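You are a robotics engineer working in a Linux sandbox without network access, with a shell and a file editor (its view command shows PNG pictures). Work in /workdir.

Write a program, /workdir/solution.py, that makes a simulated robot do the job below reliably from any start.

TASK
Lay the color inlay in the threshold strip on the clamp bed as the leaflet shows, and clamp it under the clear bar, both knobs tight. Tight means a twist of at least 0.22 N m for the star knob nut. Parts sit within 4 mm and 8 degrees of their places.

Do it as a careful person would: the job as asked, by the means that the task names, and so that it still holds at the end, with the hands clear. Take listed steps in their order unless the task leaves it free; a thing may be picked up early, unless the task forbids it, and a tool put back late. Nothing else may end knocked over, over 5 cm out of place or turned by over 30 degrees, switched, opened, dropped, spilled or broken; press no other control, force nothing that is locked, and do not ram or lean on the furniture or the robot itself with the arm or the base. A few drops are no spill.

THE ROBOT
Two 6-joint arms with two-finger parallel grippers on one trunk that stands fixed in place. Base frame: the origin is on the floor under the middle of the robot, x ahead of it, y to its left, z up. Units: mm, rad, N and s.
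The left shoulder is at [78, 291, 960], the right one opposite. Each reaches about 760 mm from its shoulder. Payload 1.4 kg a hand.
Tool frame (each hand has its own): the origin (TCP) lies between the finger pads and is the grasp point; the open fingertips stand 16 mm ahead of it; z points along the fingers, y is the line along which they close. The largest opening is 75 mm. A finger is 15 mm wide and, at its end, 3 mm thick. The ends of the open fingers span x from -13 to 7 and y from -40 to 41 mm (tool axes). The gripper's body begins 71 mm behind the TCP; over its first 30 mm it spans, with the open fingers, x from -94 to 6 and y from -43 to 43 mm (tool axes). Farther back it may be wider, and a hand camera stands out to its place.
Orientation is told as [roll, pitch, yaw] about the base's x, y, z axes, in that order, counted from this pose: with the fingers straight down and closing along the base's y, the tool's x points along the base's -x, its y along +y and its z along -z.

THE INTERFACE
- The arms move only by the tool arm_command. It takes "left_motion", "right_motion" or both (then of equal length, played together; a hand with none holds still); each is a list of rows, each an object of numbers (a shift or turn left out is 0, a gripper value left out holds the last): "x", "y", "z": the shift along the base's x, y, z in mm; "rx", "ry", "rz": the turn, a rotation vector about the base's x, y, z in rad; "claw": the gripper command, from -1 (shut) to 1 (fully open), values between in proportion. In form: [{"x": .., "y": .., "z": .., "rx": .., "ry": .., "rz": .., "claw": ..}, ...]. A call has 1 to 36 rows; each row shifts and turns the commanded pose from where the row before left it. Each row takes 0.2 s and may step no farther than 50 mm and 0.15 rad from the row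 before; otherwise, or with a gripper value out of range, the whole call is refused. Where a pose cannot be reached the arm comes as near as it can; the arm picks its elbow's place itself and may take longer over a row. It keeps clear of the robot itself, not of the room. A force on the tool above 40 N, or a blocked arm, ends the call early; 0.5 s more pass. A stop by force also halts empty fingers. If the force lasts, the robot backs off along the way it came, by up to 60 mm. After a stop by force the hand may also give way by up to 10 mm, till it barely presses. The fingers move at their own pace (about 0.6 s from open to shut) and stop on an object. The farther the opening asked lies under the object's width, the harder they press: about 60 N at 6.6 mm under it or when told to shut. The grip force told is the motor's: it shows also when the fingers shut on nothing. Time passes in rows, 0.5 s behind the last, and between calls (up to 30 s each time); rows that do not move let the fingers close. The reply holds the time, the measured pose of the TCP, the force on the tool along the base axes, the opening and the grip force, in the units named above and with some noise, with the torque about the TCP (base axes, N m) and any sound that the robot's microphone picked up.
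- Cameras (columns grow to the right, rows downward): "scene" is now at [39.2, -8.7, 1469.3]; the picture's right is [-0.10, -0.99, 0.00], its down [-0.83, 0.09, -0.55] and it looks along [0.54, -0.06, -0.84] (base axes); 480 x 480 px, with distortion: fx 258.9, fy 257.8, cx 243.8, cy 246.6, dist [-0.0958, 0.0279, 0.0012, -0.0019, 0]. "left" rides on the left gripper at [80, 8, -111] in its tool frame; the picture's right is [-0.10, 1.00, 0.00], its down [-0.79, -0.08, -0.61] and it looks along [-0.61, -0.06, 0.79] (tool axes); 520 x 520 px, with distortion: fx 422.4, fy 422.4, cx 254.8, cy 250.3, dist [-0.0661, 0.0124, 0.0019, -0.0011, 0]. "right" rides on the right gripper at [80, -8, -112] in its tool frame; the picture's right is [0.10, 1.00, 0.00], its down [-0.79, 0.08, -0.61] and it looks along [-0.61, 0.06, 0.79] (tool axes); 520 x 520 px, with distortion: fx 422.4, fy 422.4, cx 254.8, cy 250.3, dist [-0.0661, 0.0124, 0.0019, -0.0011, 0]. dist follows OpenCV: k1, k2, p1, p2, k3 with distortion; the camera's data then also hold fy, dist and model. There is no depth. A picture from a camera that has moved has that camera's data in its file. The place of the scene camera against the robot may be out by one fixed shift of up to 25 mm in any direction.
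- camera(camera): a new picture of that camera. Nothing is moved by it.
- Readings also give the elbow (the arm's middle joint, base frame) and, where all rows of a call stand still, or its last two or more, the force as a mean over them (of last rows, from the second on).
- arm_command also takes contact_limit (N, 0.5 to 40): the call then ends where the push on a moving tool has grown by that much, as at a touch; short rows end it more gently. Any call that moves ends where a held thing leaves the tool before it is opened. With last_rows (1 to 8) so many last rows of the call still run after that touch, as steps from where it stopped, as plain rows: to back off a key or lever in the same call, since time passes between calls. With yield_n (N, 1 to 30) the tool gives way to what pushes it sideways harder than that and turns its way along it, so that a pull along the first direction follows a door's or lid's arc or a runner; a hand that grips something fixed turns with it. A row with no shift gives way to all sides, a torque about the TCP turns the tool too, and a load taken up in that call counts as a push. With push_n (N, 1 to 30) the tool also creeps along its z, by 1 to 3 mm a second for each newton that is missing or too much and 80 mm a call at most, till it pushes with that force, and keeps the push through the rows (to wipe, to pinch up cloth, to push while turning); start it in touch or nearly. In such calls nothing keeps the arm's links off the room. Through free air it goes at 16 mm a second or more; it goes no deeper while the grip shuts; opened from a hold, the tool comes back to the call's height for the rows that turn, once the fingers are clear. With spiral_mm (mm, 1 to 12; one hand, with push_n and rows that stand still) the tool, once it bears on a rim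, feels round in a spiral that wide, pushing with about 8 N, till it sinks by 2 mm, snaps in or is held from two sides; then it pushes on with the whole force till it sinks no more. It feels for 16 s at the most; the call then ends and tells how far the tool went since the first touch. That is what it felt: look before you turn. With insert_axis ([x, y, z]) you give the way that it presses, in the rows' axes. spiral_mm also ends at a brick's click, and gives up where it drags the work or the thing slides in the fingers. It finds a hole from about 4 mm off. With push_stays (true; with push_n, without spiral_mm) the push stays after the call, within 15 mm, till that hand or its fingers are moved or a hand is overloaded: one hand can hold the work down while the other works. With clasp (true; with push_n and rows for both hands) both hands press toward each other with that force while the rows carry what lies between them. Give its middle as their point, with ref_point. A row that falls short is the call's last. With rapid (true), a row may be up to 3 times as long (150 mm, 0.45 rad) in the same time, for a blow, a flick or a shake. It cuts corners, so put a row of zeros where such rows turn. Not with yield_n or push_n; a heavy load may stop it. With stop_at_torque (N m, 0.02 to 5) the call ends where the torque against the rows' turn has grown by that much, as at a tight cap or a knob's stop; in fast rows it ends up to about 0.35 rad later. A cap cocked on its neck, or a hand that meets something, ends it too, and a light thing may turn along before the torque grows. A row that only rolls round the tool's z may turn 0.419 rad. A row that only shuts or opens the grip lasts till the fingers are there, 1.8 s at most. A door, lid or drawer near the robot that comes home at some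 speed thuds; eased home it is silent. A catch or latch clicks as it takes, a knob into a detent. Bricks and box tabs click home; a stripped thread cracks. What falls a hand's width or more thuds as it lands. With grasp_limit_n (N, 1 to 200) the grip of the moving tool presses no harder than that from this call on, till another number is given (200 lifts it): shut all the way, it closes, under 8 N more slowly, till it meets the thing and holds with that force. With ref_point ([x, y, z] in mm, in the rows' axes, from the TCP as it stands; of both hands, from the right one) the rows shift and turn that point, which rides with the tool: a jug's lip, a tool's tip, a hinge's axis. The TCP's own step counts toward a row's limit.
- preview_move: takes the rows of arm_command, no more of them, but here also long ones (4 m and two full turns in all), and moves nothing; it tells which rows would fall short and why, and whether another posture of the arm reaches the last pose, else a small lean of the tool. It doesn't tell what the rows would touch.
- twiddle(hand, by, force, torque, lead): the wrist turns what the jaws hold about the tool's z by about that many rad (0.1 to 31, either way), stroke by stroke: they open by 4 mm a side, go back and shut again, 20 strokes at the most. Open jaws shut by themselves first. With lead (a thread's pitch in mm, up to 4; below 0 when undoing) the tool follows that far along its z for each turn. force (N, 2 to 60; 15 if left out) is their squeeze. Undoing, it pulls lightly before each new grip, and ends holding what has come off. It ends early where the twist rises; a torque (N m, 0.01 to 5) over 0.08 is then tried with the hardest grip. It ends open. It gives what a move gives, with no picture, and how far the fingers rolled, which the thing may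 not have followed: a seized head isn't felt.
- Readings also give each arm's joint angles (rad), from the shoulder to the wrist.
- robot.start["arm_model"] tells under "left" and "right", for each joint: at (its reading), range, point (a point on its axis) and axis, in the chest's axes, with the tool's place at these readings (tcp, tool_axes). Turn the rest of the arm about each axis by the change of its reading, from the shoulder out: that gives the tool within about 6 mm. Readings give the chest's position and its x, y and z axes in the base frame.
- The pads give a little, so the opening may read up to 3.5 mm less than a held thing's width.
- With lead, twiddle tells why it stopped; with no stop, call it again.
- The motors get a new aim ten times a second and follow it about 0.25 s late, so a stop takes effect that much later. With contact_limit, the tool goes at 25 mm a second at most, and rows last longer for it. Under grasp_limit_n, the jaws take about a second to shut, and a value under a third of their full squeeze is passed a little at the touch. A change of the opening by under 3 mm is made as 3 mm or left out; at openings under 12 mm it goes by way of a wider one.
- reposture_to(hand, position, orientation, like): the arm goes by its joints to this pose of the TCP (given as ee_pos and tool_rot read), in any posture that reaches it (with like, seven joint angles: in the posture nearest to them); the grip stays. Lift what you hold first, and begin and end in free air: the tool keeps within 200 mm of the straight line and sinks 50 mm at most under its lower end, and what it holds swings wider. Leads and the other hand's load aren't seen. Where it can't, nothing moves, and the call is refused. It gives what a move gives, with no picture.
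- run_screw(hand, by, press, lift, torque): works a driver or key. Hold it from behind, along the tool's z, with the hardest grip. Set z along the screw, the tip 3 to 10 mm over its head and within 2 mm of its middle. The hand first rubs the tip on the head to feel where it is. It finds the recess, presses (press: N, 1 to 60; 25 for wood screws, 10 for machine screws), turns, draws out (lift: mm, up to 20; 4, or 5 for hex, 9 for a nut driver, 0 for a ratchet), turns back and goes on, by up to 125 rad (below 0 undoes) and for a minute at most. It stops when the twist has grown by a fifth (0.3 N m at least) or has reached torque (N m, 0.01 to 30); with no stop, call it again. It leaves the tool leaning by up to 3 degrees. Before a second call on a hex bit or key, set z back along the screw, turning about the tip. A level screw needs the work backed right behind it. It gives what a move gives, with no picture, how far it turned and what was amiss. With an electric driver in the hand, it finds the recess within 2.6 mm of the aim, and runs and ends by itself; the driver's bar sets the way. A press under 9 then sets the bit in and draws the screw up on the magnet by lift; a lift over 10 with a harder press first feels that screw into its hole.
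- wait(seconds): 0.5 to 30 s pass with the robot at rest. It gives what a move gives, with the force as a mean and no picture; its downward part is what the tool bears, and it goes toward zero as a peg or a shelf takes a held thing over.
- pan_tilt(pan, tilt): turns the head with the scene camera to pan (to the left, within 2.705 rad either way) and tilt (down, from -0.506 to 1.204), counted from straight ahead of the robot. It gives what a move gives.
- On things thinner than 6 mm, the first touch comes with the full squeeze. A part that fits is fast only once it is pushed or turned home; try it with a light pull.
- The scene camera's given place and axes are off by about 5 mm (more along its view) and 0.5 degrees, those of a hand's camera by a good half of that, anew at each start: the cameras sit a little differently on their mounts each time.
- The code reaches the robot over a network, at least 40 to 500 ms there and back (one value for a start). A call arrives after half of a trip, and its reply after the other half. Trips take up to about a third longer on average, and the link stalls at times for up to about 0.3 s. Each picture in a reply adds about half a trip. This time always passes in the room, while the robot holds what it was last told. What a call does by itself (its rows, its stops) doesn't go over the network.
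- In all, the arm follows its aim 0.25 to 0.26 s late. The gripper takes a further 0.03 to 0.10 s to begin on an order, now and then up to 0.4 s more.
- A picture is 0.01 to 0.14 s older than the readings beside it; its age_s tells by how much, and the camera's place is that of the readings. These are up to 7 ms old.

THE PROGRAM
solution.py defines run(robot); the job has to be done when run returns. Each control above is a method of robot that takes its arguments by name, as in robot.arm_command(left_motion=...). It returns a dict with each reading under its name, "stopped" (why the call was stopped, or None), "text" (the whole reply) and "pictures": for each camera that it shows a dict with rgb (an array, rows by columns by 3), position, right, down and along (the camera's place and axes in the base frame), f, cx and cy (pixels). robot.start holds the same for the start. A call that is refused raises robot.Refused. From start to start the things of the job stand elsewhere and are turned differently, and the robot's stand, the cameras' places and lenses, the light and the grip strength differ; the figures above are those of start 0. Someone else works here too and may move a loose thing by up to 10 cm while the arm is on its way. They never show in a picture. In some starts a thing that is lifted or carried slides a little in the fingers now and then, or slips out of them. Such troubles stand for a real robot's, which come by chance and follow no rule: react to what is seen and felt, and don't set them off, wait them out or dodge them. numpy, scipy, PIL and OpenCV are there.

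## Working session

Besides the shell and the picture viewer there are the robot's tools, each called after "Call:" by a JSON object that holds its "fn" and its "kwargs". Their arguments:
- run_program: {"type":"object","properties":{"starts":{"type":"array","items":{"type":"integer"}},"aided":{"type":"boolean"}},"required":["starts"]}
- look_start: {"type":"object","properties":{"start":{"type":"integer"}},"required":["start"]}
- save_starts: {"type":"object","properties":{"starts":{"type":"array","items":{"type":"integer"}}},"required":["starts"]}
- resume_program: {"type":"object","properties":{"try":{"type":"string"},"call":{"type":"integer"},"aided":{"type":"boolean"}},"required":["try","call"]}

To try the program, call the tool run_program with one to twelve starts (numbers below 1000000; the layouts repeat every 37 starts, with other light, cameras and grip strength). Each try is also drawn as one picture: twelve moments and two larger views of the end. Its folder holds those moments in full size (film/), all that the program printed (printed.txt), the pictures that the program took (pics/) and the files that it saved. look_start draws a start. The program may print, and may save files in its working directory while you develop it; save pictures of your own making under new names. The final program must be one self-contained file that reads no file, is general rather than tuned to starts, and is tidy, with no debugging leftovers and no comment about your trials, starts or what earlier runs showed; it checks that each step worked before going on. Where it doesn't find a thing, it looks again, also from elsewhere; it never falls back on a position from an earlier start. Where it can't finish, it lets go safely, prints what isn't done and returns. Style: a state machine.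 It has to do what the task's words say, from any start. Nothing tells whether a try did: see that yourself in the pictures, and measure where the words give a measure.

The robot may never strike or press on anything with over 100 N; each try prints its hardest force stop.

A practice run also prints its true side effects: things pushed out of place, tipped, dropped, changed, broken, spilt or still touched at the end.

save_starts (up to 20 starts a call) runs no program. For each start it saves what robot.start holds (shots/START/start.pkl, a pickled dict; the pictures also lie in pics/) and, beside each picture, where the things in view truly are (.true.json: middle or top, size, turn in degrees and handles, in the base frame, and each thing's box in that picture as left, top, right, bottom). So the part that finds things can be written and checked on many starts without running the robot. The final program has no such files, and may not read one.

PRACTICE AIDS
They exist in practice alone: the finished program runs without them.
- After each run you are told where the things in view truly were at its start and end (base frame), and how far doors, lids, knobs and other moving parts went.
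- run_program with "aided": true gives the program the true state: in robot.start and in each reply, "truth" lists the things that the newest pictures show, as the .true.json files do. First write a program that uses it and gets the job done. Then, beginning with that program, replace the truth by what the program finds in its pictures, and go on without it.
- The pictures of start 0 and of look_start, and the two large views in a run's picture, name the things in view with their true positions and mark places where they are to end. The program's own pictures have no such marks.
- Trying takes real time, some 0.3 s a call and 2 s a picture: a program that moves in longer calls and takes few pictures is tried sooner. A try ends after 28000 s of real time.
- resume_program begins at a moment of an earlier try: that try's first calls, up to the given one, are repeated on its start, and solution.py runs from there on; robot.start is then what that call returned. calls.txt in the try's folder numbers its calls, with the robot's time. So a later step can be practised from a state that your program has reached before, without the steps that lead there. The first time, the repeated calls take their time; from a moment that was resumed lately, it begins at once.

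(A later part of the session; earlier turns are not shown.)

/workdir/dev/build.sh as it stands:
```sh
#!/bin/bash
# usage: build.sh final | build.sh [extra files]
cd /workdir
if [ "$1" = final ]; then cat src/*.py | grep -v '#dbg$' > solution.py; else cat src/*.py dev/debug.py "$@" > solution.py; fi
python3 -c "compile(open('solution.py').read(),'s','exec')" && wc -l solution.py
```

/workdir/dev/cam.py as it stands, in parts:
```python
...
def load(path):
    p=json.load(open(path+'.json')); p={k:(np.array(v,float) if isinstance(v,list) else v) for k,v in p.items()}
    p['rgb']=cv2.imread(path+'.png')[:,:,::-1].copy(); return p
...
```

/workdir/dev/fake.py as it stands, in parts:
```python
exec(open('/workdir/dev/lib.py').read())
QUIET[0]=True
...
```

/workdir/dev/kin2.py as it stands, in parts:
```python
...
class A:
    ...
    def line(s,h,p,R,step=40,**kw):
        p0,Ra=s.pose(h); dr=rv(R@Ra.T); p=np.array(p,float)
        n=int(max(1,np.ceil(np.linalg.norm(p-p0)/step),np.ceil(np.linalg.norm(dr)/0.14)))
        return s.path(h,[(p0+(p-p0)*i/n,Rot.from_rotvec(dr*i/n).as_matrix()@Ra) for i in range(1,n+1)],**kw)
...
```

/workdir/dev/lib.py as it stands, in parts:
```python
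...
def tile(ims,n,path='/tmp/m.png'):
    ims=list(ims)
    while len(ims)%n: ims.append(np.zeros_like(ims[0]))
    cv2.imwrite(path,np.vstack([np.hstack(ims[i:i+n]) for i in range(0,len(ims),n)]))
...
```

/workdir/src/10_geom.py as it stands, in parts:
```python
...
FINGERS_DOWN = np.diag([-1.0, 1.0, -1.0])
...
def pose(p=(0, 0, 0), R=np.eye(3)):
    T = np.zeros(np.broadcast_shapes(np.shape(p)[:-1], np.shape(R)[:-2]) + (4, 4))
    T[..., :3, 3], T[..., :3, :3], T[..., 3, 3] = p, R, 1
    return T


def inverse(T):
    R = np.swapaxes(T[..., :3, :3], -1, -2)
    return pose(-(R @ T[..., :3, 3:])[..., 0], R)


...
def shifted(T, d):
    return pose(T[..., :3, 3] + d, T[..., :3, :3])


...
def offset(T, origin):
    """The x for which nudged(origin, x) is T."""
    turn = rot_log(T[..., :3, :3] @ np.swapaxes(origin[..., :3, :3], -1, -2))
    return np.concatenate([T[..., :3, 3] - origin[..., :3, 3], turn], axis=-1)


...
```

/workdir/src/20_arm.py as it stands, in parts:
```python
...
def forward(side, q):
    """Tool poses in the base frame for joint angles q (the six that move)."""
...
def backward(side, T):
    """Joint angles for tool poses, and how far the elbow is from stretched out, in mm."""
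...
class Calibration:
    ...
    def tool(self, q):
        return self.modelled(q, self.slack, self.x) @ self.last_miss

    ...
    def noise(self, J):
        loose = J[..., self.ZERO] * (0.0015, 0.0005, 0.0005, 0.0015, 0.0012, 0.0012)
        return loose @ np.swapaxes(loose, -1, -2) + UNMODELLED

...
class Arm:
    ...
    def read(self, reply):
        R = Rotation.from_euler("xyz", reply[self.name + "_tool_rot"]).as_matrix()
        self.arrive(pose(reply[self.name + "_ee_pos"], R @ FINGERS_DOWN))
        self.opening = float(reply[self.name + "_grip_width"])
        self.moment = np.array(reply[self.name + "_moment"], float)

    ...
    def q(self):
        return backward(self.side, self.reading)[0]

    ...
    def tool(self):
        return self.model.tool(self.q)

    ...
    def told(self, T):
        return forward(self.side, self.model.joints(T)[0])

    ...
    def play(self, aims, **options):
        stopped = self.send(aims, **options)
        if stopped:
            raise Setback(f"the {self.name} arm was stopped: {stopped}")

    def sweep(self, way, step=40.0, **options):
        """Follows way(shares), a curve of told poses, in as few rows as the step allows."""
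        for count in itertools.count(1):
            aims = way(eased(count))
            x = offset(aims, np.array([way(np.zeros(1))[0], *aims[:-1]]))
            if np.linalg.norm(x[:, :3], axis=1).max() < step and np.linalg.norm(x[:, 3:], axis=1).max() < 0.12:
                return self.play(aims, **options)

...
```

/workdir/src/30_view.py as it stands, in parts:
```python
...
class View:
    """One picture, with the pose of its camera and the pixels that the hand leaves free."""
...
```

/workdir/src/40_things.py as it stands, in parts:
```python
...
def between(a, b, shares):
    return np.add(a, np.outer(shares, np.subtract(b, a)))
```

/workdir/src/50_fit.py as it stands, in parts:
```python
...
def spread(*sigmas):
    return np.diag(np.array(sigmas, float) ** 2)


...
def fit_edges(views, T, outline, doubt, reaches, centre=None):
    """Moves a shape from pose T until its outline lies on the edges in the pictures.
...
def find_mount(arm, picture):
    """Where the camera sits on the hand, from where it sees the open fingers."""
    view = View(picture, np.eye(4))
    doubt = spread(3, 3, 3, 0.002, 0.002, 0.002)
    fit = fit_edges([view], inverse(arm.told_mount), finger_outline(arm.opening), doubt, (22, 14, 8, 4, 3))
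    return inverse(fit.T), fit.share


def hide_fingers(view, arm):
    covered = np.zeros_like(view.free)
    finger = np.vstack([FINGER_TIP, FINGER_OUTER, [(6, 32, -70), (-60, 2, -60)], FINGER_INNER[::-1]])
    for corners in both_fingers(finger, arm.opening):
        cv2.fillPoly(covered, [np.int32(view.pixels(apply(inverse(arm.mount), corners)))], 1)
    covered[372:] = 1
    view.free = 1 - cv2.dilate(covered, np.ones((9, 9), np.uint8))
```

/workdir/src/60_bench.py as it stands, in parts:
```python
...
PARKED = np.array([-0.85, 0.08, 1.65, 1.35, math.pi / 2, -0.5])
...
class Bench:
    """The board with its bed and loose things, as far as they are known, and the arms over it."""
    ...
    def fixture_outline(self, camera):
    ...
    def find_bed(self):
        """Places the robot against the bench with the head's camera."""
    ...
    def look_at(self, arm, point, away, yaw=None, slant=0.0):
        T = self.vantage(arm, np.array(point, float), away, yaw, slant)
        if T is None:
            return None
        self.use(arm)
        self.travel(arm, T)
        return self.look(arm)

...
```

Call:
{"fn": "run_program", "kwargs": {"starts": [1,4]}}

```text
start 1: the program ran to its end; ended at 373 s after 244 calls; force stops 0; side effects: none; picture: runs/014_start1/film.png
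truly, at the start (base frame, mm): grooved threshold strip middle [402.0, -20.0, 758.0], turned -90.0 degrees; blue inlay piece middle [387.0, 210.0, 758.0], turned -80.0 degrees; blue inlay piece middle [432.0, -434.0, 746.0], turned -71.0 degrees; brown inlay piece middle [360.0, -247.0, 758.0], turned -89.0 degrees; brown inlay piece middle [599.0, -347.0, 758.0], turned 49.0 degrees; green inlay piece middle [342.0, -468.0, 746.0], turned 159.0 degrees; green inlay piece middle [375.0, 334.0, 758.0], turned 130.0 degrees; pink inlay piece middle [536.0, 308.0, 758.0], turned 97.0 degrees; pink inlay piece middle [533.0, 389.0, 754.0], turned 162.0 degrees; black inlay piece middle [468.0, 282.0, 758.0], turned -149.0 degrees; black inlay piece middle [524.0, -378.0, 758.0], turned 14.0 degrees; clear pressure bar middle [647.0, -54.0, 758.0], turned 96.0 degrees; star knob nut middle [575.0, 247.0, 763.0], turned -70.0 degrees; star knob nut middle [361.0, -410.0, 763.0], turned -15.0 degrees; inlay clamp bed middle [517.0, -20.0, 782.0], turned -90.0 degrees; inlay parts board middle [497.0, -20.0, 746.0], turned -90.0 degrees
truly, at the end (base frame, mm): grooved threshold strip middle [402.0, -20.0, 758.0], turned -90.0 degrees; blue inlay piece middle [387.0, 210.0, 758.0], turned -80.0 degrees; blue inlay piece middle [432.0, -434.0, 746.0], turned -71.0 degrees; brown inlay piece middle [360.0, -247.0, 758.0], turned -89.0 degrees; brown inlay piece middle [599.0, -347.0, 758.0], turned 49.0 degrees; green inlay piece middle [342.0, -468.0, 746.0], turned 159.0 degrees; green inlay piece middle [375.0, 334.0, 758.0], turned 130.0 degrees; pink inlay piece middle [536.0, 308.0, 758.0], turned 97.0 degrees; pink inlay piece middle [533.0, 389.0, 754.0],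 turned 162.0 degrees; black inlay piece middle [468.0, 282.0, 758.0], turned -149.0 degrees; black inlay piece middle [524.0, -378.0, 758.0], turned 14.0 degrees; clear pressure bar middle [647.0, -54.0, 758.0], turned 96.0 degrees; star knob nut middle [575.0, 247.0, 763.0], turned -70.0 degrees; star knob nut middle [361.0, -410.0, 763.0], turned -15.0 degrees

start 4: the program ran to its end; ended at 396 s after 244 calls; force stops 0; side effects: none; picture: runs/014_start4/film.png
truly, at the start (base frame, mm): grooved threshold strip middle [258.0, -49.0, 758.0], turned 96.0 degrees; blue inlay piece middle [252.0, 296.0, 758.0], turned 8.0 degrees; blue inlay piece middle [358.0, -499.0, 746.0], turned -15.0 degrees; brown inlay piece middle [425.0, -305.0, 758.0], turned 155.0 degrees; brown inlay piece middle [503.0, -394.0, 758.0], turned 75.0 degrees; green inlay piece middle [263.0, -491.0, 750.0], turned 44.0 degrees; green inlay piece middle [442.0, 234.0, 758.0], turned -112.0 degrees; pink inlay piece middle [466.0, 305.0, 758.0], turned 112.0 degrees; pink inlay piece middle [327.0, 169.0, 758.0], turned -36.0 degrees; black inlay piece middle [386.0, 326.0, 758.0], turned -52.0 degrees; black inlay piece middle [322.0, -363.0, 758.0], turned 138.0 degrees; clear pressure bar middle [578.0, 71.0, 755.0], turned 72.0 degrees; star knob nut middle [412.0, 173.0, 763.0], turned -76.0 degrees; star knob nut middle [413.0, -391.0, 763.0], turned -113.0 degrees; inlay clamp bed middle [417.0, -70.0, 782.0], turned -90.0 degrees; inlay parts board middle [397.0, -70.0, 746.0], turned -90.0 degrees
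truly, at the end (base frame, mm): grooved threshold strip middle [258.0, -49.0, 758.0], turned 96.0 degrees; blue inlay piece middle [252.0, 296.0, 758.0], turned 8.0 degrees; blue inlay piece middle [358.0, -499.0, 746.0], turned -15.0 degrees; brown inlay piece middle [425.0, -305.0, 758.0], turned 155.0 degrees; brown inlay piece middle [503.0, -394.0, 758.0], turned 75.0 degrees; green inlay piece middle [263.0, -491.0, 750.0], turned 44.0 degrees; green inlay piece middle [442.0, 234.0, 758.0], turned -112.0 degrees; pink inlay piece middle [466.0, 305.0, 758.0], turned 112.0 degrees; pink inlay piece middle [327.0, 169.0, 758.0], turned -36.0 degrees; black inlay piece middle [386.0, 326.0, 758.0], turned -52.0 degrees; black inlay piece middle [322.0, -363.0, 758.0], turned 138.0 degrees; clear pressure bar middle [578.0, 71.0, 755.0], turned 72.0 degrees; star knob nut middle [412.0, 173.0, 763.0], turned -76.0 degrees; star knob nut middle [413.0, -391.0, 763.0], turned -113.0 degrees; towel middle [583.0, 455.0, 763.0], its own corners [[664.0, 477.0, 761.0], [506.0, 523.0, 745.0], [493.0, 442.0, 745.0], [663.0, 393.0, 779.0]], 23% lying open; towel tub middle [582.0, 458.0, 770.0], turned -90.0 degrees
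```

```bash
cd /workdir; cat > dev/fric.py <<'E'
exec(open('/workdir/dev/lib.py').read())
W,H=260,200; rowsim=[]
for r in sys.argv[1:]:
    D=pickle.load(open(r+'/fric.pkl','rb'))
    for name in ('left','right'):
        d=[x for x in D if x[0]==name]; ims=[]
        cmd=np.array([x[4] for x in d]); q=np.array([x[5] for x in d]); tag=np.array([x[1] for x in d])
        for j in range(6):
            im=np.full((H,W,3),255,np.uint8); cv2.line(im,(0,H//2),(W,H//2),(200,200,200)); cv2.line(im,(W//2,0),(W//2,H),(200,200,200))
            for k in (-10,10): cv2.line(im,(0,H//2+k*4),(W,H//2+k*4),(230,230,230))
            for t,col in (('tri0',(255,0,0)),('tri1',(0,0,255))):
                i=np.nonzero(tag==t)[0]; c0=cmd[i[0]-1,j]
                pts=np.c_[W/2+(cmd[i,j]-c0)*3500,H/2-(cmd[i,j]-q[i,j])*4000]; cv2.polylines(im,[np.int32(pts)],False,col)
            for t,col in (('rnd0',(255,120,0)),('rnd1',(0,120,255))):
                i=np.nonzero(tag==t)[0]
                for a in i: cv2.circle(im,(int(W/2+np.clip((q[a,j]-q[a-1,j])*1500,-125,125)),int(H/2-(cmd[a,j]-q[a,j])*4000)),2,col,-1 if d[a][3] else 1)
            cv2.putText(im,f'{r[-1]} {name} j{j}',(3,12),0,.4,(0,0,0)); ims.append(im)
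        rowsim+=ims
        i=np.nonzero(tag=='wait')[0][:3]; print(name,'creep',((q[i]-q[i[0]-1])*1000).round(1).tolist())
tile(rowsim,6)
E
python3 dev/fric.py runs/014_start1 runs/014_start4
```

```text
left creep [[0.2, 0.3, -0.6, 0.2, 0.0, 0.2], [0.4, 0.6, -1.1, 0.4, 0.0, 0.4], [0.5, 0.9, -1.7, 0.6, 0.1, 0.6]]
right creep [[-0.2, 2.4, -3.6, 3.1, -1.0, -0.8], [0.1, 2.0, -2.5, 2.3, -1.0, -0.5], [0.2, 1.2, -0.3, 0.8, -1.0, -0.4]]
left creep [[0.0, 0.0, 0.0, 0.0, 0.0, 0.0], [0.1, -0.6, 1.2, -0.6, 0.0, 0.1], [0.5, -0.3, 0.8, 0.1, 0.8, -0.6]]
right creep [[0.2, 0.3, -0.6, 0.2, 0.0, 0.2], [0.2, 0.3, -0.6, 0.2, 0.0, 0.2], [0.5, -0.1, 0.6, -0.6, 0.1, 0.5]]
```

View /tmp/m.png

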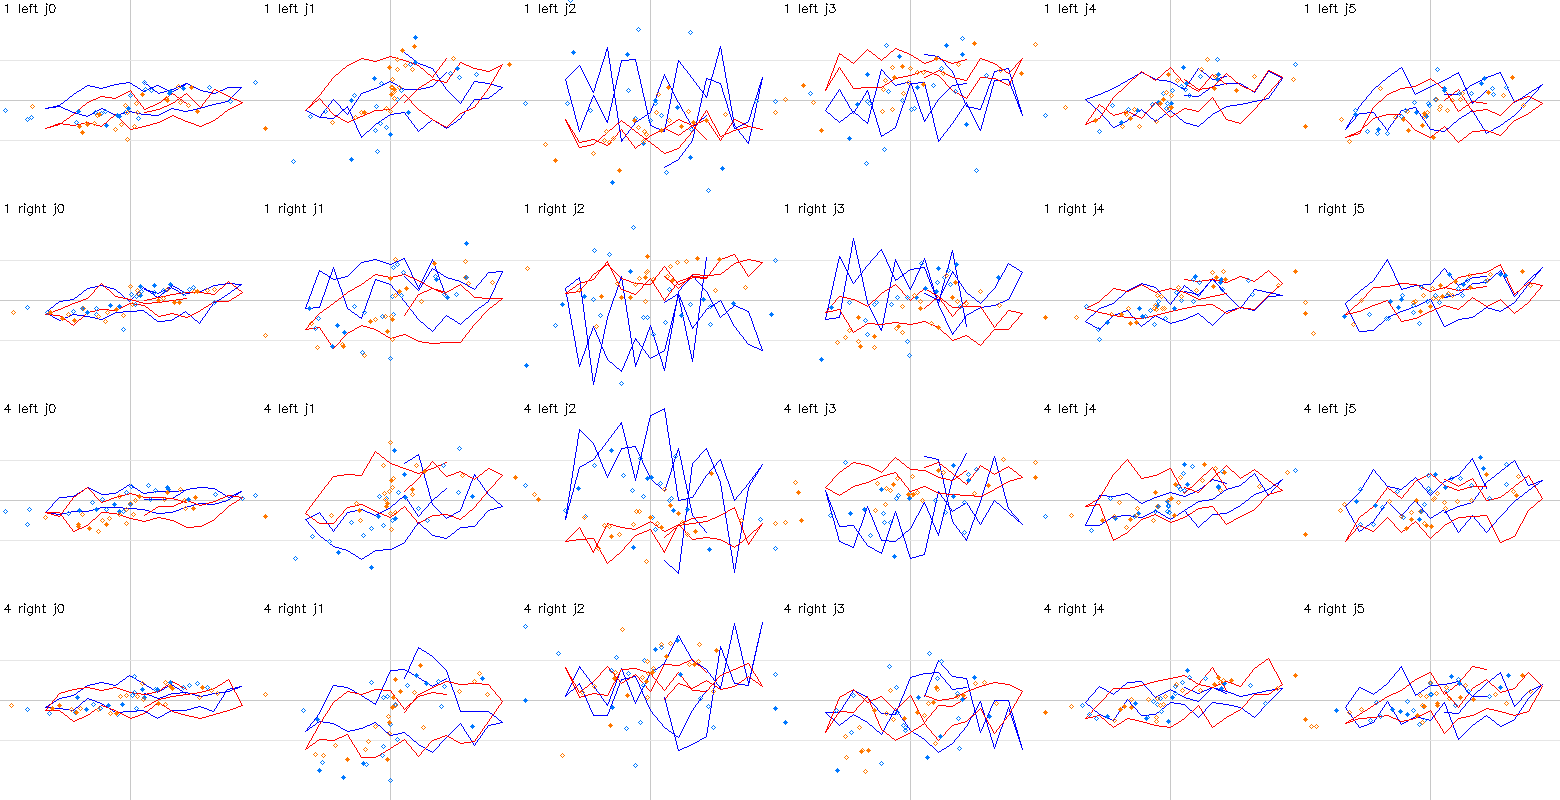

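```bash
cd /workdir; cat > dev/fric2.py <<'E'
exec(open('/workdir/dev/lib.py').read())
for r in sys.argv[1:]:
    D=pickle.load(open(r+'/fric.pkl','rb'))
    for name in ('left','right'):
        side=1 if name=='right' else -1
        d=[x for x in D if x[0]==name and x[1]!='wait']
        cmd=np.array([x[4] for x in d]); q=np.array([x[5] for x in d]); tag=np.array([x[1] for x in d])
        for k in '01':
            i=np.nonzero((tag=='tri'+k)|(tag=='rnd'+k))[0]
            def pred(x): return np.clip(q[i-1],cmd[i]-x[:6]-abs(x[6:]),cmd[i]-x[:6]+abs(x[6:]))
            def res(x): return offset(forward(side,q[i]),forward(side,pred(x)))*(1,1,1,500,500,500)
            s=least_squares(lambda x:res(x).ravel(),np.r_[np.zeros(6),[.004]*6],x_scale=1e-3)
            e=res(s.x); print(r[-1],name,k,'bias',s.x[:6]*1e3,'band',abs(s.x[6:])*1e3,'rms tri',e[:32].std(0),'rnd',e[32:].std(0))
            if k=='1' and name=='left': print(e[8:30,:3].T)
E
python3 dev/fric2.py runs/014_start1 runs/014_start4
```

```text
1 left 0 bias [-0.4 -0.9  0.4 -0.6  0.7 -0.8] band [2.9 4.3 0.  1.6 4.1 4.1] rms tri [0.5 0.4 1.3 1.2 1.  1.1] rnd [0.6 0.6 1.6 1.4 1.3 1. ]
1 left 1 bias [-3.   3.2 -8.7  6.5  0.8 -3. ] band [2.9 5.3 0.9 2.8 4.2 3.4] rms tri [0.5 0.5 0.5 0.9 1.3 1.3] rnd [0.7 0.7 0.7 1.  1.3 1.2]
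[[ 0.   0.9  0.5  0.9 -0.7 -0.2  0.   0.3  0.8  1.  -0.1 -0.8  0.6  0.9  0.5 -0.6 -0.3  0.4 -0.4  0.4  0.3 -0. ]
 [ 0.9  0.3  0.   0.4 -0.  -0.2 -0.5 -0.5  0.4  0.1  0.1 -0.1 -0.3 -0.1 -0.8 -0.7 -0.1  0.1  0.3  0.6 -0.5  0. ]
 [ 0.1 -0.  -0.5 -0.1 -0.9 -0.8  0.3 -0.4  0.1  0.2 -1.  -0.9  0.3  0.9 -0.9 -0.3 -0.8  0.7 -0.7  0.6  0.6 -0.2]]
1 right 0 bias [-0.8 -0.3 -1.8  0.5 -1.   0.4] band [2.7 5.1 0.7 0.6 3.4 3.5] rms tri [0.5 0.6 1.4 1.2 1.5 1.2] rnd [0.8 0.7 1.4 1.3 1.9 1.3]
1 right 1 bias [-0.9 -0.8  2.4 -2.4  0.6  1. ] band [2.1 5.3 1.1 3.  3.3 3.1] rms tri [0.7 0.5 0.7 0.8 1.7 1.1] rnd [1.  0.5 0.8 1.  2.3 1.3]
4 left 0 bias [-0.2 -5.7  6.5 -4.2 -0.   1.3] band [2.1 4.  0.  1.  3.8 4.3] rms tri [0.6 0.4 1.3 1.1 1.1 1.2] rnd [0.6 0.6 1.4 1.1 1.8 1. ]
4 left 1 bias [-2.2  0.8 -5.7  3.9  0.8 -1.1] band [1.9 6.1 2.3 2.  4.5 4. ] rms tri [0.8 0.5 0.6 1.3 1.5 1.3] rnd [0.8 0.8 0.8 1.2 1.4 1.1]
[[ 0.3 -1.  -0.8 -0.4 -0.5  0.4 -0.9  0.3  1.1 -0.5 -1.4 -0.2 -0.7 -0.3  0.2 -1.9  1.2 -0.9  0.3  0.  -1.  -0.7]
 [ 0.2 -0.6 -1.1 -0.6 -0.6 -0.3 -0.5 -0.   0.3  0.4 -0.2 -0.5 -0.2 -0.3 -1.1 -0.2  0.6 -0.3  0.3  0.4  1.   0.3]
 [-0.3 -0.8 -0.2  0.4  0.1  0.1  0.2  0.4  0.4  0.3 -0.5 -0.6 -0.6  0.1  0.2 -2.   0.2 -1.   0.9  0.4 -0.6 -0.5]]
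4 right 0 bias [ 0.4 -0.7 -0.8 -0.   0.2 -0.4] band [2.5 5.6 1.7 1.1 2.7 3.7] rms tri [0.7 0.6 1.2 0.8 1.6 1.2] rnd [0.8 0.7 1.8 1.3 2.2 1.2]
4 right 1 bias [-0.2 -3.8  4.4 -3.   0.5 -0.4] band [2.  5.7 2.4 3.4 3.9 3.3] rms tri [0.7 0.5 0.5 1.1 1.5 1.2] rnd [0.9 0.7 1.1 0.9 1.7 1. ]
```

```bash
cd /workdir; python3 - <<'E'
exec(open('/workdir/dev/lib.py').read())
np.set_printoptions(precision=2)
for s in range(6):
    st=pickle.load(open(f'shots/{s}/start.pkl','rb'))
    for n,side in (('left',-1),('right',1)):
        R=Rotation.from_euler('xyz',st[n+'_tool_rot']).as_matrix(); T=pose(st[n+'_ee_pos'],R@FINGERS_DOWN); F=forward(side,np.delete(st[n+'_joint angles'],2))
        c=View(st['pictures'][n]).told
        print(s,n,offset(T,F)*(1,1,1,1e3,1e3,1e3),'cam in T',(inverse(T)@c)[:3,3],'cam in F',(inverse(F)@c)[:3,3])
print(st.keys()); print(st['left_ee_pos'],st['left_joint angles'],st['pictures']['left']['position'],st['pictures']['left']['right'])
E
cat dev/t_lash.py | head -40
```

```text
0 left [-0.26  0.04 -0.21  1.52  1.48 -1.  ] cam in T [  80.25    7.99 -112.27] cam in F [  80.34    7.94 -112.2 ]
0 right [ 0.15  0.08  0.21 -1.24 -0.75  0.1 ] cam in T [  79.36   -7.74 -111.72] cam in F [  79.3    -7.53 -111.88]
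1 left [-0.19  0.28  0.11  0.6  -0.11  0.01] cam in T [  80.42    7.63 -112.45] cam in F [  80.62    7.84 -112.56]
1 right [-0.17 -0.12 -0.25  0.5  -0.13  0.05] cam in T [  79.95   -8.85 -111.67] cam in F [  80.13   -9.02 -111.4 ]
2 left [-0.13 -0.24  0.13 -0.88 -0.34 -2.01] cam in T [  80.2     7.65 -112.26] cam in F [  80.35    7.67 -112.36]
2 right [ 0.16  0.1   0.1  -0.85 -0.78  0.04] cam in T [  80.41   -8.89 -111.85] cam in F [  80.34   -8.7  -111.9 ]
3 left [-0.75  0.14 -0.17  0.04  1.36  1.99] cam in T [  80.14    8.1  -112.39] cam in F [  80.75    8.07 -112.33]
3 right [-0.11  0.15  0.09 -0.44  0.19  1.05] cam in T [  80.75   -7.44 -111.39] cam in F [  80.83   -7.33 -111.5 ]
4 left [-0.2  -0.3  -0.06  0.46  0.21 -0.08] cam in T [  79.63    7.98 -112.52] cam in F [  79.8     7.63 -112.48]
4 right [-0.34  0.13  0.01  0.45  0.73  2.06] cam in T [  79.71   -6.83 -111.44] cam in F [  79.96   -6.92 -111.51]
5 left [-0.27  0.55  0.48  2.03 -1.54  1.8 ] cam in T [  80.13    7.85 -112.06] cam in F [  80.58    8.04 -112.43]
5 right [-0.55  0.03  0.01  0.23  0.56  1.  ] cam in T [  80.79   -7.98 -111.5 ] cam in F [  81.27   -8.05 -111.55]
dict_keys(['stopped', 'text', 't', 'left_ee_pos', 'left_tool_rot', 'left_wrist_force', 'left_moment', 'left_grip_width', 'left_finger_force', 'left_joint angles', 'left_elbow', 'right_ee_pos', 'right_tool_rot', 'right_wrist_force', 'right_moment', 'right_grip_width', 'right_finger_force', 'right_joint angles', 'right_elbow', 'chest position', 'chest axes', 'head pan, tilt', 'pictures', 'arm_model'])
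[204.7, 519.1, 1023.3] [-0.846, 0.068, 0.0, 1.587, 1.48, 1.592, -0.848] [ 125.7  524.6 1136.3] [0.1  0.99 0.02]
def run(robot):
    b = Bench(robot)
    for arm in b.arms:
        arm.mount, share = find_mount(arm, robot.start["pictures"][arm.name])
        q0 = arm.q
        arm.sweep(lambda s: forward(arm.side, between(q0, PARKED, s)))
    b.find_bed()
    arm = b.arms[0]; s = arm.side
    b.look_at(arm, (0, -20*s, 10), 430, 0, 0.3)
    b.look_at(arm, (0, -100*s, 10), 260, -1.2*s, 0.2)
    b.look_at(arm, (0, -100*s, 10), 250, 1.6*s, 0.5)
    q0 = arm.q
    for j in range(6):
        for d in (0.12, -0.12):
            q1 = q0.copy(); q1[j] += d
            arm.sweep(lambda t: forward(arm.side, between(q0, q1, t)))
            arm.sweep(lambda t: forward(arm.side, between(q1, q0, t)), rest=2)
            b.look(arm)
    rs = np.random.RandomState(0)
    for k in range(30):
        b.look_at(arm, (0, rs.uniform(40, 130), 10), rs.uniform(190, 330), rs.uniform(-2.2, 2.2), rs.uniform(0, .7))
```

```bash
cd /workdir; cat > dev/t_noise.py <<'E'
def run(robot):
    b=Bench(robot); out=[]; last={}
    for arm in b.arms:
        arm.mount,_=find_mount(arm, robot.start["pictures"][arm.name])
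        q0=arm.q; arm.sweep(lambda s: forward(arm.side, between(q0, PARKED, s)))
    b.find_bed(); arm=b.arms[0]; s=arm.side
    rd=arm.read
    def read(r): last['r']=r; rd(r)
    arm.read=read
    b.look_at(arm, (0, -20*s, 10), 430, 0, 0.3); b.look_at(arm, (0, -100*s, 10), 260, -1.2*s, 0.2); b.look_at(arm, (0, 100, 20), 200, 1.6*s, 0.6)
    def note(tag):
        T=arm.reading; j=np.delete(last['r']['left_joint angles'],2)
        v=View(robot.camera(camera='left')['pictures']['left']); hide_fingers(v,arm); v.T=arm.tool@arm.mount
        f=fit_edges([v],np.eye(4),b.fixture_outline('left'),spread(5,5,5,.02,.02,.02),(6,3,2,2))
        out.append((tag,arm.aim,T,j,v.told@inverse(arm.told_mount),inverse(f.T)@v.T@inverse(arm.mount),f.share))
    q=backward(s,arm.aim)[0]
    for d in [1]*6+[-1]*12:
        q=q+d*0.004; arm.play(forward(s,q[None]),rest=1); note('tri')
    for i in range(5): arm.play([],rest=1); note('zero')
    for i in range(5): arm.play([],rest=6); note('zero6')
    for i in range(12): arm.play([shifted(arm.aim,(0.3,0,0))],rest=2); note('x')
    pickle.dump(out,open('noise.pkl','wb'))
E
dev/build.sh dev/t_noise.py
```

```text
1943 solution.py
```

Call:
{"fn": "run_program", "kwargs": {"starts": [8]}}

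```text
start 8: the program ran to its end; ended at 83 s after 90 calls; force stops 0; side effects: none; picture: runs/015_start8/film.png
truly, at the start (base frame, mm): grooved threshold strip middle [352.0, -20.0, 758.0], turned -90.0 degrees; blue inlay piece middle [337.0, 210.0, 758.0], turned -80.0 degrees; blue inlay piece middle [576.0, -235.0, 758.0], turned -79.0 degrees; brown inlay piece middle [306.0, -367.0, 758.0], turned 86.0 degrees; brown inlay piece middle [464.0, -446.0, 746.0], turned 26.0 degrees; green inlay piece middle [285.0, -222.0, 755.0], turned 130.0 degrees; green inlay piece middle [434.0, 210.0, 758.0], turned -137.0 degrees; pink inlay piece middle [555.0, 213.0, 758.0], turned 21.0 degrees; pink inlay piece middle [325.0, 315.0, 758.0], turned 124.0 degrees; black inlay piece middle [351.0, 392.0, 753.0], turned 168.0 degrees; black inlay piece middle [322.0, -450.0, 746.0], turned 75.0 degrees; clear pressure bar middle [635.0, -136.0, 746.0], turned -91.0 degrees; star knob nut middle [478.0, 320.0, 763.0], turned 137.0 degrees; star knob nut middle [278.0, -295.0, 752.0], turned 136.0 degrees; inlay clamp bed middle [467.0, -20.0, 782.0], turned -90.0 degrees; inlay parts board middle [447.0, -20.0, 746.0], turned -90.0 degrees
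truly, at the end (base frame, mm): grooved threshold strip middle [352.0, -20.0, 758.0], turned -90.0 degrees; blue inlay piece middle [337.0, 210.0, 758.0], turned -80.0 degrees; blue inlay piece middle [576.0, -235.0, 758.0], turned -79.0 degrees; brown inlay piece middle [306.0, -367.0, 758.0], turned 86.0 degrees; brown inlay piece middle [464.0, -446.0, 746.0], turned 26.0 degrees; green inlay piece middle [285.0, -222.0, 755.0], turned 130.0 degrees; green inlay piece middle [434.0, 210.0, 758.0], turned -137.0 degrees; pink inlay piece middle [555.0, 213.0, 758.0], turned 21.0 degrees; pink inlay piece middle [325.0, 315.0, 758.0], turned 124.0 degrees; black inlay piece middle [322.0, -450.0, 746.0], turned 75.0 degrees; clear pressure bar middle [635.0, -136.0, 746.0], turned -91.0 degrees; star knob nut middle [478.0, 320.0, 763.0], turned 137.0 degrees; star knob nut middle [278.0, -295.0, 752.0], turned 136.0 degrees; inlay clamp bed middle [467.0, -20.0, 782.0], turned -90.0 degrees; inlay parts board middle [447.0, -20.0, 746.0], turned -90.0 degrees; inlay leaflet middle [802.0, -127.0, 873.0], turned -83.0 degrees
```

```bash
cd /workdir; python3 - <<'E'
exec(open('/workdir/dev/lib.py').read())
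D=pickle.load(open('runs/015_start8/noise.pkl','rb')); k=(1,1,1,1e3,1e3,1e3)
B=D[0][4]@inverse(D[0][5]); A0=D[0][1]
def f(x): return ' '.join('%5.1f'%a for a in x)
for tag,aim,T,j,P,true,sh in D:
    print(tag[:5].ljust(5),'aim',f(offset(aim,A0)[:3]),'| read',f(offset(T,A0)*k),'| pic-read',f(offset(P,T)[:3]),'| FK-read',f(offset(forward(-1,j),T)[:3]),'| true-pic',f(offset(B@true,P)*k))
E
```

```text
tri   aim   0.0   0.0   0.0 | read   1.5   0.1   2.2  -5.5  -2.3   4.9 | pic-read   0.2  -0.7   0.1 | FK-read   0.1  -0.4   0.2 | true-pic   0.0   0.0   0.0   0.0   0.0  -0.0
tri   aim  -3.1   0.2  -2.8 | read  -2.4  -0.2  -1.1   0.9   5.8   4.5 | pic-read   0.2  -1.0  -0.1 | FK-read   0.2  -0.4  -0.0 | true-pic   0.2  -0.3  -0.1  -0.2  -0.1  -0.3
tri   aim  -6.3   0.4  -5.6 | read  -4.3  -0.7  -3.2  11.6  10.4   3.3 | pic-read   0.1  -0.6   0.3 | FK-read   0.4  -0.5   0.7 | true-pic   0.1  -0.8   0.2  -0.0  -0.6  -1.0
tri   aim  -9.4   0.7  -8.4 | read  -6.5  -0.8  -5.4  14.1  18.2   2.0 | pic-read   0.3  -0.6   0.2 | FK-read  -0.0  -0.2  -0.2 | true-pic   0.4  -0.4   0.5  -0.4   0.1  -0.6
tri   aim -12.6   0.9 -11.1 | read -10.8  -0.0  -8.3  27.1  32.7   0.2 | pic-read   0.3  -0.7   0.0 | FK-read  -0.0  -0.2  -0.6 | true-pic   0.3  -0.9   0.3  -1.0   0.6  -0.8
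tri   aim -15.7   1.2 -13.8 | read -14.4   0.4 -10.6  37.1  46.0  -1.3 | pic-read   0.2  -0.4  -0.2 | FK-read  -0.1  -0.2  -0.3 | true-pic   0.7  -1.2   0.7  -2.2   2.3  -1.5
tri   aim -12.6   0.9 -11.1 | read -12.1   0.6 -10.5  35.5  40.1   0.3 | pic-read   0.3  -0.5   0.0 | FK-read  -0.1  -0.6  -0.1 | true-pic  -0.2  -1.9   0.4  -0.6   2.3  -2.8
tri   aim  -9.4   0.7  -8.4 | read -10.5   0.4  -9.9  28.9  34.8   1.6 | pic-read   0.2  -0.5   0.0 | FK-read  -0.0   0.5  -0.6 | true-pic  -0.3  -2.6   0.2  -0.5   1.6  -4.2
tri   aim  -6.3   0.4  -5.6 | read  -8.1   0.5  -9.4  23.3  29.5   1.0 | pic-read   0.1  -0.7   0.1 | FK-read  -0.4  -0.7   0.2 | true-pic  -0.6  -2.6   0.2  -0.5   1.1  -5.5
tri   aim  -3.1   0.2  -2.8 | read  -4.4   0.2  -6.0  14.1  18.2   2.0 | pic-read  -0.1  -0.5   0.3 | FK-read  -0.2  -0.2  -0.1 | true-pic  -0.7  -2.5  -0.0   0.6   0.3  -4.9
tri   aim   0.0   0.0   0.0 | read  -2.9   0.1  -3.5  10.5  12.2   1.8 | pic-read   0.3  -0.5   0.1 | FK-read  -0.0  -0.2  -0.1 | true-pic  -0.8  -2.5  -0.1   0.7  -0.5  -5.0
tri   aim   3.1  -0.2   2.9 | read   1.6  -0.4   0.3  -3.5  -2.2   2.9 | pic-read   0.4  -0.8   0.7 | FK-read   0.1  -0.6   0.9 | true-pic  -1.0  -2.3  -0.7   2.4  -0.2  -5.0
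tri   aim   6.2  -0.3   5.8 | read   4.3  -0.1   2.5 -13.9 -11.5   3.6 | pic-read   0.2  -0.5   0.3 | FK-read  -0.3   0.0   0.0 | true-pic  -1.1  -1.9  -0.4   1.7  -1.2  -3.7
tri   aim   9.3  -0.4   8.8 | read   7.0   0.5   5.6 -16.3 -22.0  -1.0 | pic-read   0.3  -0.7   0.4 | FK-read  -0.1  -0.2   0.1 | true-pic  -1.4  -1.8  -0.9   3.1  -1.1  -4.1
tri   aim  12.4  -0.5  11.8 | read  11.1  -0.0   9.0 -28.7 -32.3   0.3 | pic-read   0.6  -1.0   0.2 | FK-read   0.1  -0.1   0.1 | true-pic  -1.5  -1.3  -0.9   3.0  -0.6  -3.7
tri   aim  15.4  -0.5  14.9 | read  13.0  -0.5  10.4 -36.3 -39.3   0.6 | pic-read   0.0  -0.5   0.2 | FK-read   0.0  -0.7   0.3 | true-pic  -1.3  -1.4  -0.5   2.7  -3.2  -3.3
tri   aim  18.5  -0.5  18.0 | read  16.9  -0.6  14.8 -47.7 -50.3   1.4 | pic-read  -0.2  -0.5   0.2 | FK-read  -0.5  -0.5  -0.1 | true-pic  -1.4  -1.2  -0.8   3.4  -1.9  -3.0
tri   aim  21.5  -0.5  21.1 | read  20.1  -1.9  19.4 -52.1 -66.3  -5.9 | pic-read   0.0  -0.5   0.2 | FK-read  -0.7  -0.4  -0.8 | true-pic  -1.3  -0.8  -0.6   3.5  -2.8  -3.3
zero  aim  21.5  -0.5  21.1 | read  20.1  -1.8  19.3 -52.1 -66.3  -5.9 | pic-read   0.0  -0.6   0.3 | FK-read  -0.7  -0.5  -0.7 | true-pic  -1.4  -0.8  -0.6   3.5  -4.0  -3.0
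zero  aim  21.5  -0.5  21.1 | read  20.2  -1.8  19.4 -52.1 -66.3  -5.9 | pic-read  -0.0  -0.6   0.2 | FK-read  -0.8  -0.5  -0.8 | true-pic  -1.3  -0.8  -0.6   3.5  -3.0  -3.2
zero  aim  21.5  -0.5  21.1 | read  20.2  -1.8  19.4 -52.1 -66.3  -5.9 | pic-read  -0.0  -0.6   0.2 | FK-read  -0.6  -0.6   0.1 | true-pic  -1.2  -0.7  -0.5   3.5  -2.6  -3.2
zero  aim  21.5  -0.5  21.1 | read  20.2  -1.8  19.4 -52.1 -66.3  -5.9 | pic-read  -0.0  -0.6   0.2 | FK-read  -0.6  -0.6   0.1 | true-pic  -1.4  -0.7  -0.5   3.4  -3.9  -3.0
zero  aim  21.5  -0.5  21.1 | read  20.2  -1.8  19.4 -52.1 -66.3  -5.9 | pic-read  -0.0  -0.5   0.3 | FK-read  -0.6  -0.6   0.1 | true-pic  -1.2  -0.8  -0.6   3.3  -2.9  -3.1
zero6 aim  21.5  -0.5  21.1 | read  20.2  -1.7  19.5 -52.1 -66.3  -5.9 | pic-read   0.1  -0.6   0.3 | FK-read  -0.6  -0.7   0.0 | true-pic  -1.3  -0.8  -0.6   3.3  -2.9  -3.0
zero6 aim  21.5  -0.5  21.1 | read  20.3  -1.7  19.5 -52.1 -66.3  -5.9 | pic-read   0.0  -0.6   0.3 | FK-read  -0.7  -0.7   0.0 | true-pic  -1.4  -0.8  -0.6   3.2  -3.5  -3.0
zero6 aim  21.5  -0.5  21.1 | read  20.3  -1.7  19.6 -52.1 -66.3  -5.9 | pic-read   0.0  -0.5   0.3 | FK-read  -0.7  -0.7  -0.1 | true-pic  -1.3  -0.8  -0.7   3.0  -2.4  -2.9
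zero6 aim  21.5  -0.5  21.1 | read  20.3  -1.7  19.6 -52.1 -66.3  -5.9 | pic-read   0.0  -0.5   0.3 | FK-read  -0.7  -0.7  -0.1 | true-pic  -1.4  -0.8  -0.7   3.2  -4.4  -2.6
zero6 aim  21.5  -0.5  21.1 | read  20.3  -1.6  19.7 -52.1 -66.3  -5.9 | pic-read   0.1  -0.6   0.2 | FK-read  -0.3   0.0  -0.2 | true-pic  -1.3  -0.7  -0.6   3.1  -2.7  -2.9
x     aim  21.8  -0.5  21.1 | read  20.4  -1.6  19.6 -52.1 -66.3  -5.9 | pic-read  -0.0  -0.5   0.3 | FK-read  -0.4   0.0  -0.1 | true-pic  -1.2  -0.8  -0.5   3.7  -3.0  -3.0
x     aim  22.1  -0.5  21.1 | read  20.4  -1.6  19.6 -52.1 -66.3  -5.9 | pic-read  -0.0  -0.5   0.3 | FK-read  -0.4   0.0  -0.1 | true-pic  -1.2  -0.7  -0.5   3.8  -3.4  -3.1
x     aim  22.4  -0.5  21.1 | read  20.5  -1.6  19.7 -52.1 -66.3  -5.9 | pic-read   0.0  -0.5   0.2 | FK-read  -0.5   0.0  -0.2 | true-pic  -1.4  -0.7  -0.4   3.6  -4.0  -2.8
x     aim  22.7  -0.5  21.1 | read  20.4  -1.6  19.6 -52.1 -66.3  -5.9 | pic-read   0.6  -0.2   0.1 | FK-read   0.0  -0.2  -0.0 | true-pic  -1.6  -0.6  -0.3   3.9  -3.3  -2.9
x     aim  23.0  -0.5  21.1 | read  20.7  -1.1  19.7 -52.1 -66.3  -5.9 | pic-read   0.5  -0.6   0.2 | FK-read   0.2   0.2  -0.1 | true-pic  -1.6  -0.6  -0.3   3.9  -2.4  -2.9
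x     aim  23.3  -0.5  21.1 | read  20.8  -1.2  19.7 -53.0 -68.2  -5.2 | pic-read   0.5  -0.5   0.1 | FK-read   0.1   0.3  -0.1 | true-pic  -1.7  -0.6  -0.2   4.1  -3.3  -2.9
x     aim  23.6  -0.5  21.1 | read  22.1  -1.4  20.7 -54.9 -71.1  -4.2 | pic-read   0.2  -0.6  -0.0 | FK-read   0.2  -0.1   0.3 | true-pic  -1.6  -0.6   0.1   3.6  -3.8  -2.5
x     aim  23.9  -0.5  21.1 | read  22.1  -1.4  20.7 -54.9 -71.1  -4.2 | pic-read   0.2  -0.6   0.1 | FK-read   0.2  -0.1   0.3 | true-pic  -1.5  -0.5  -0.1   3.5  -3.0  -2.6
x     aim  24.2  -0.5  21.1 | read  22.2  -1.4  20.8 -54.9 -71.1  -4.2 | pic-read   0.2  -0.6  -0.0 | FK-read   0.1  -0.1   0.2 | true-pic  -1.6  -0.5   0.0   3.8  -3.2  -2.5
x     aim  24.5  -0.5  21.1 | read  22.9  -0.9  21.4 -55.8 -73.1  -3.5 | pic-read   0.1  -0.5   0.6 | FK-read  -0.1   0.2   0.1 | true-pic  -1.5  -0.6  -0.6   3.9  -3.8  -2.4
x     aim  24.8  -0.5  21.1 | read  22.9  -0.8  21.4 -55.8 -73.1  -3.5 | pic-read   0.1  -0.6   0.6 | FK-read  -0.1   0.1   0.1 | true-pic  -1.5  -0.6  -0.6   4.2  -3.5  -2.5
x     aim  25.1  -0.5  21.1 | read  23.9  -1.3  22.4 -57.6 -76.9  -4.1 | pic-read   0.3  -0.8   0.4 | FK-read   0.1  -0.0   0.1 | true-pic  -1.4  -0.4  -0.2   4.0  -4.3  -2.6
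```

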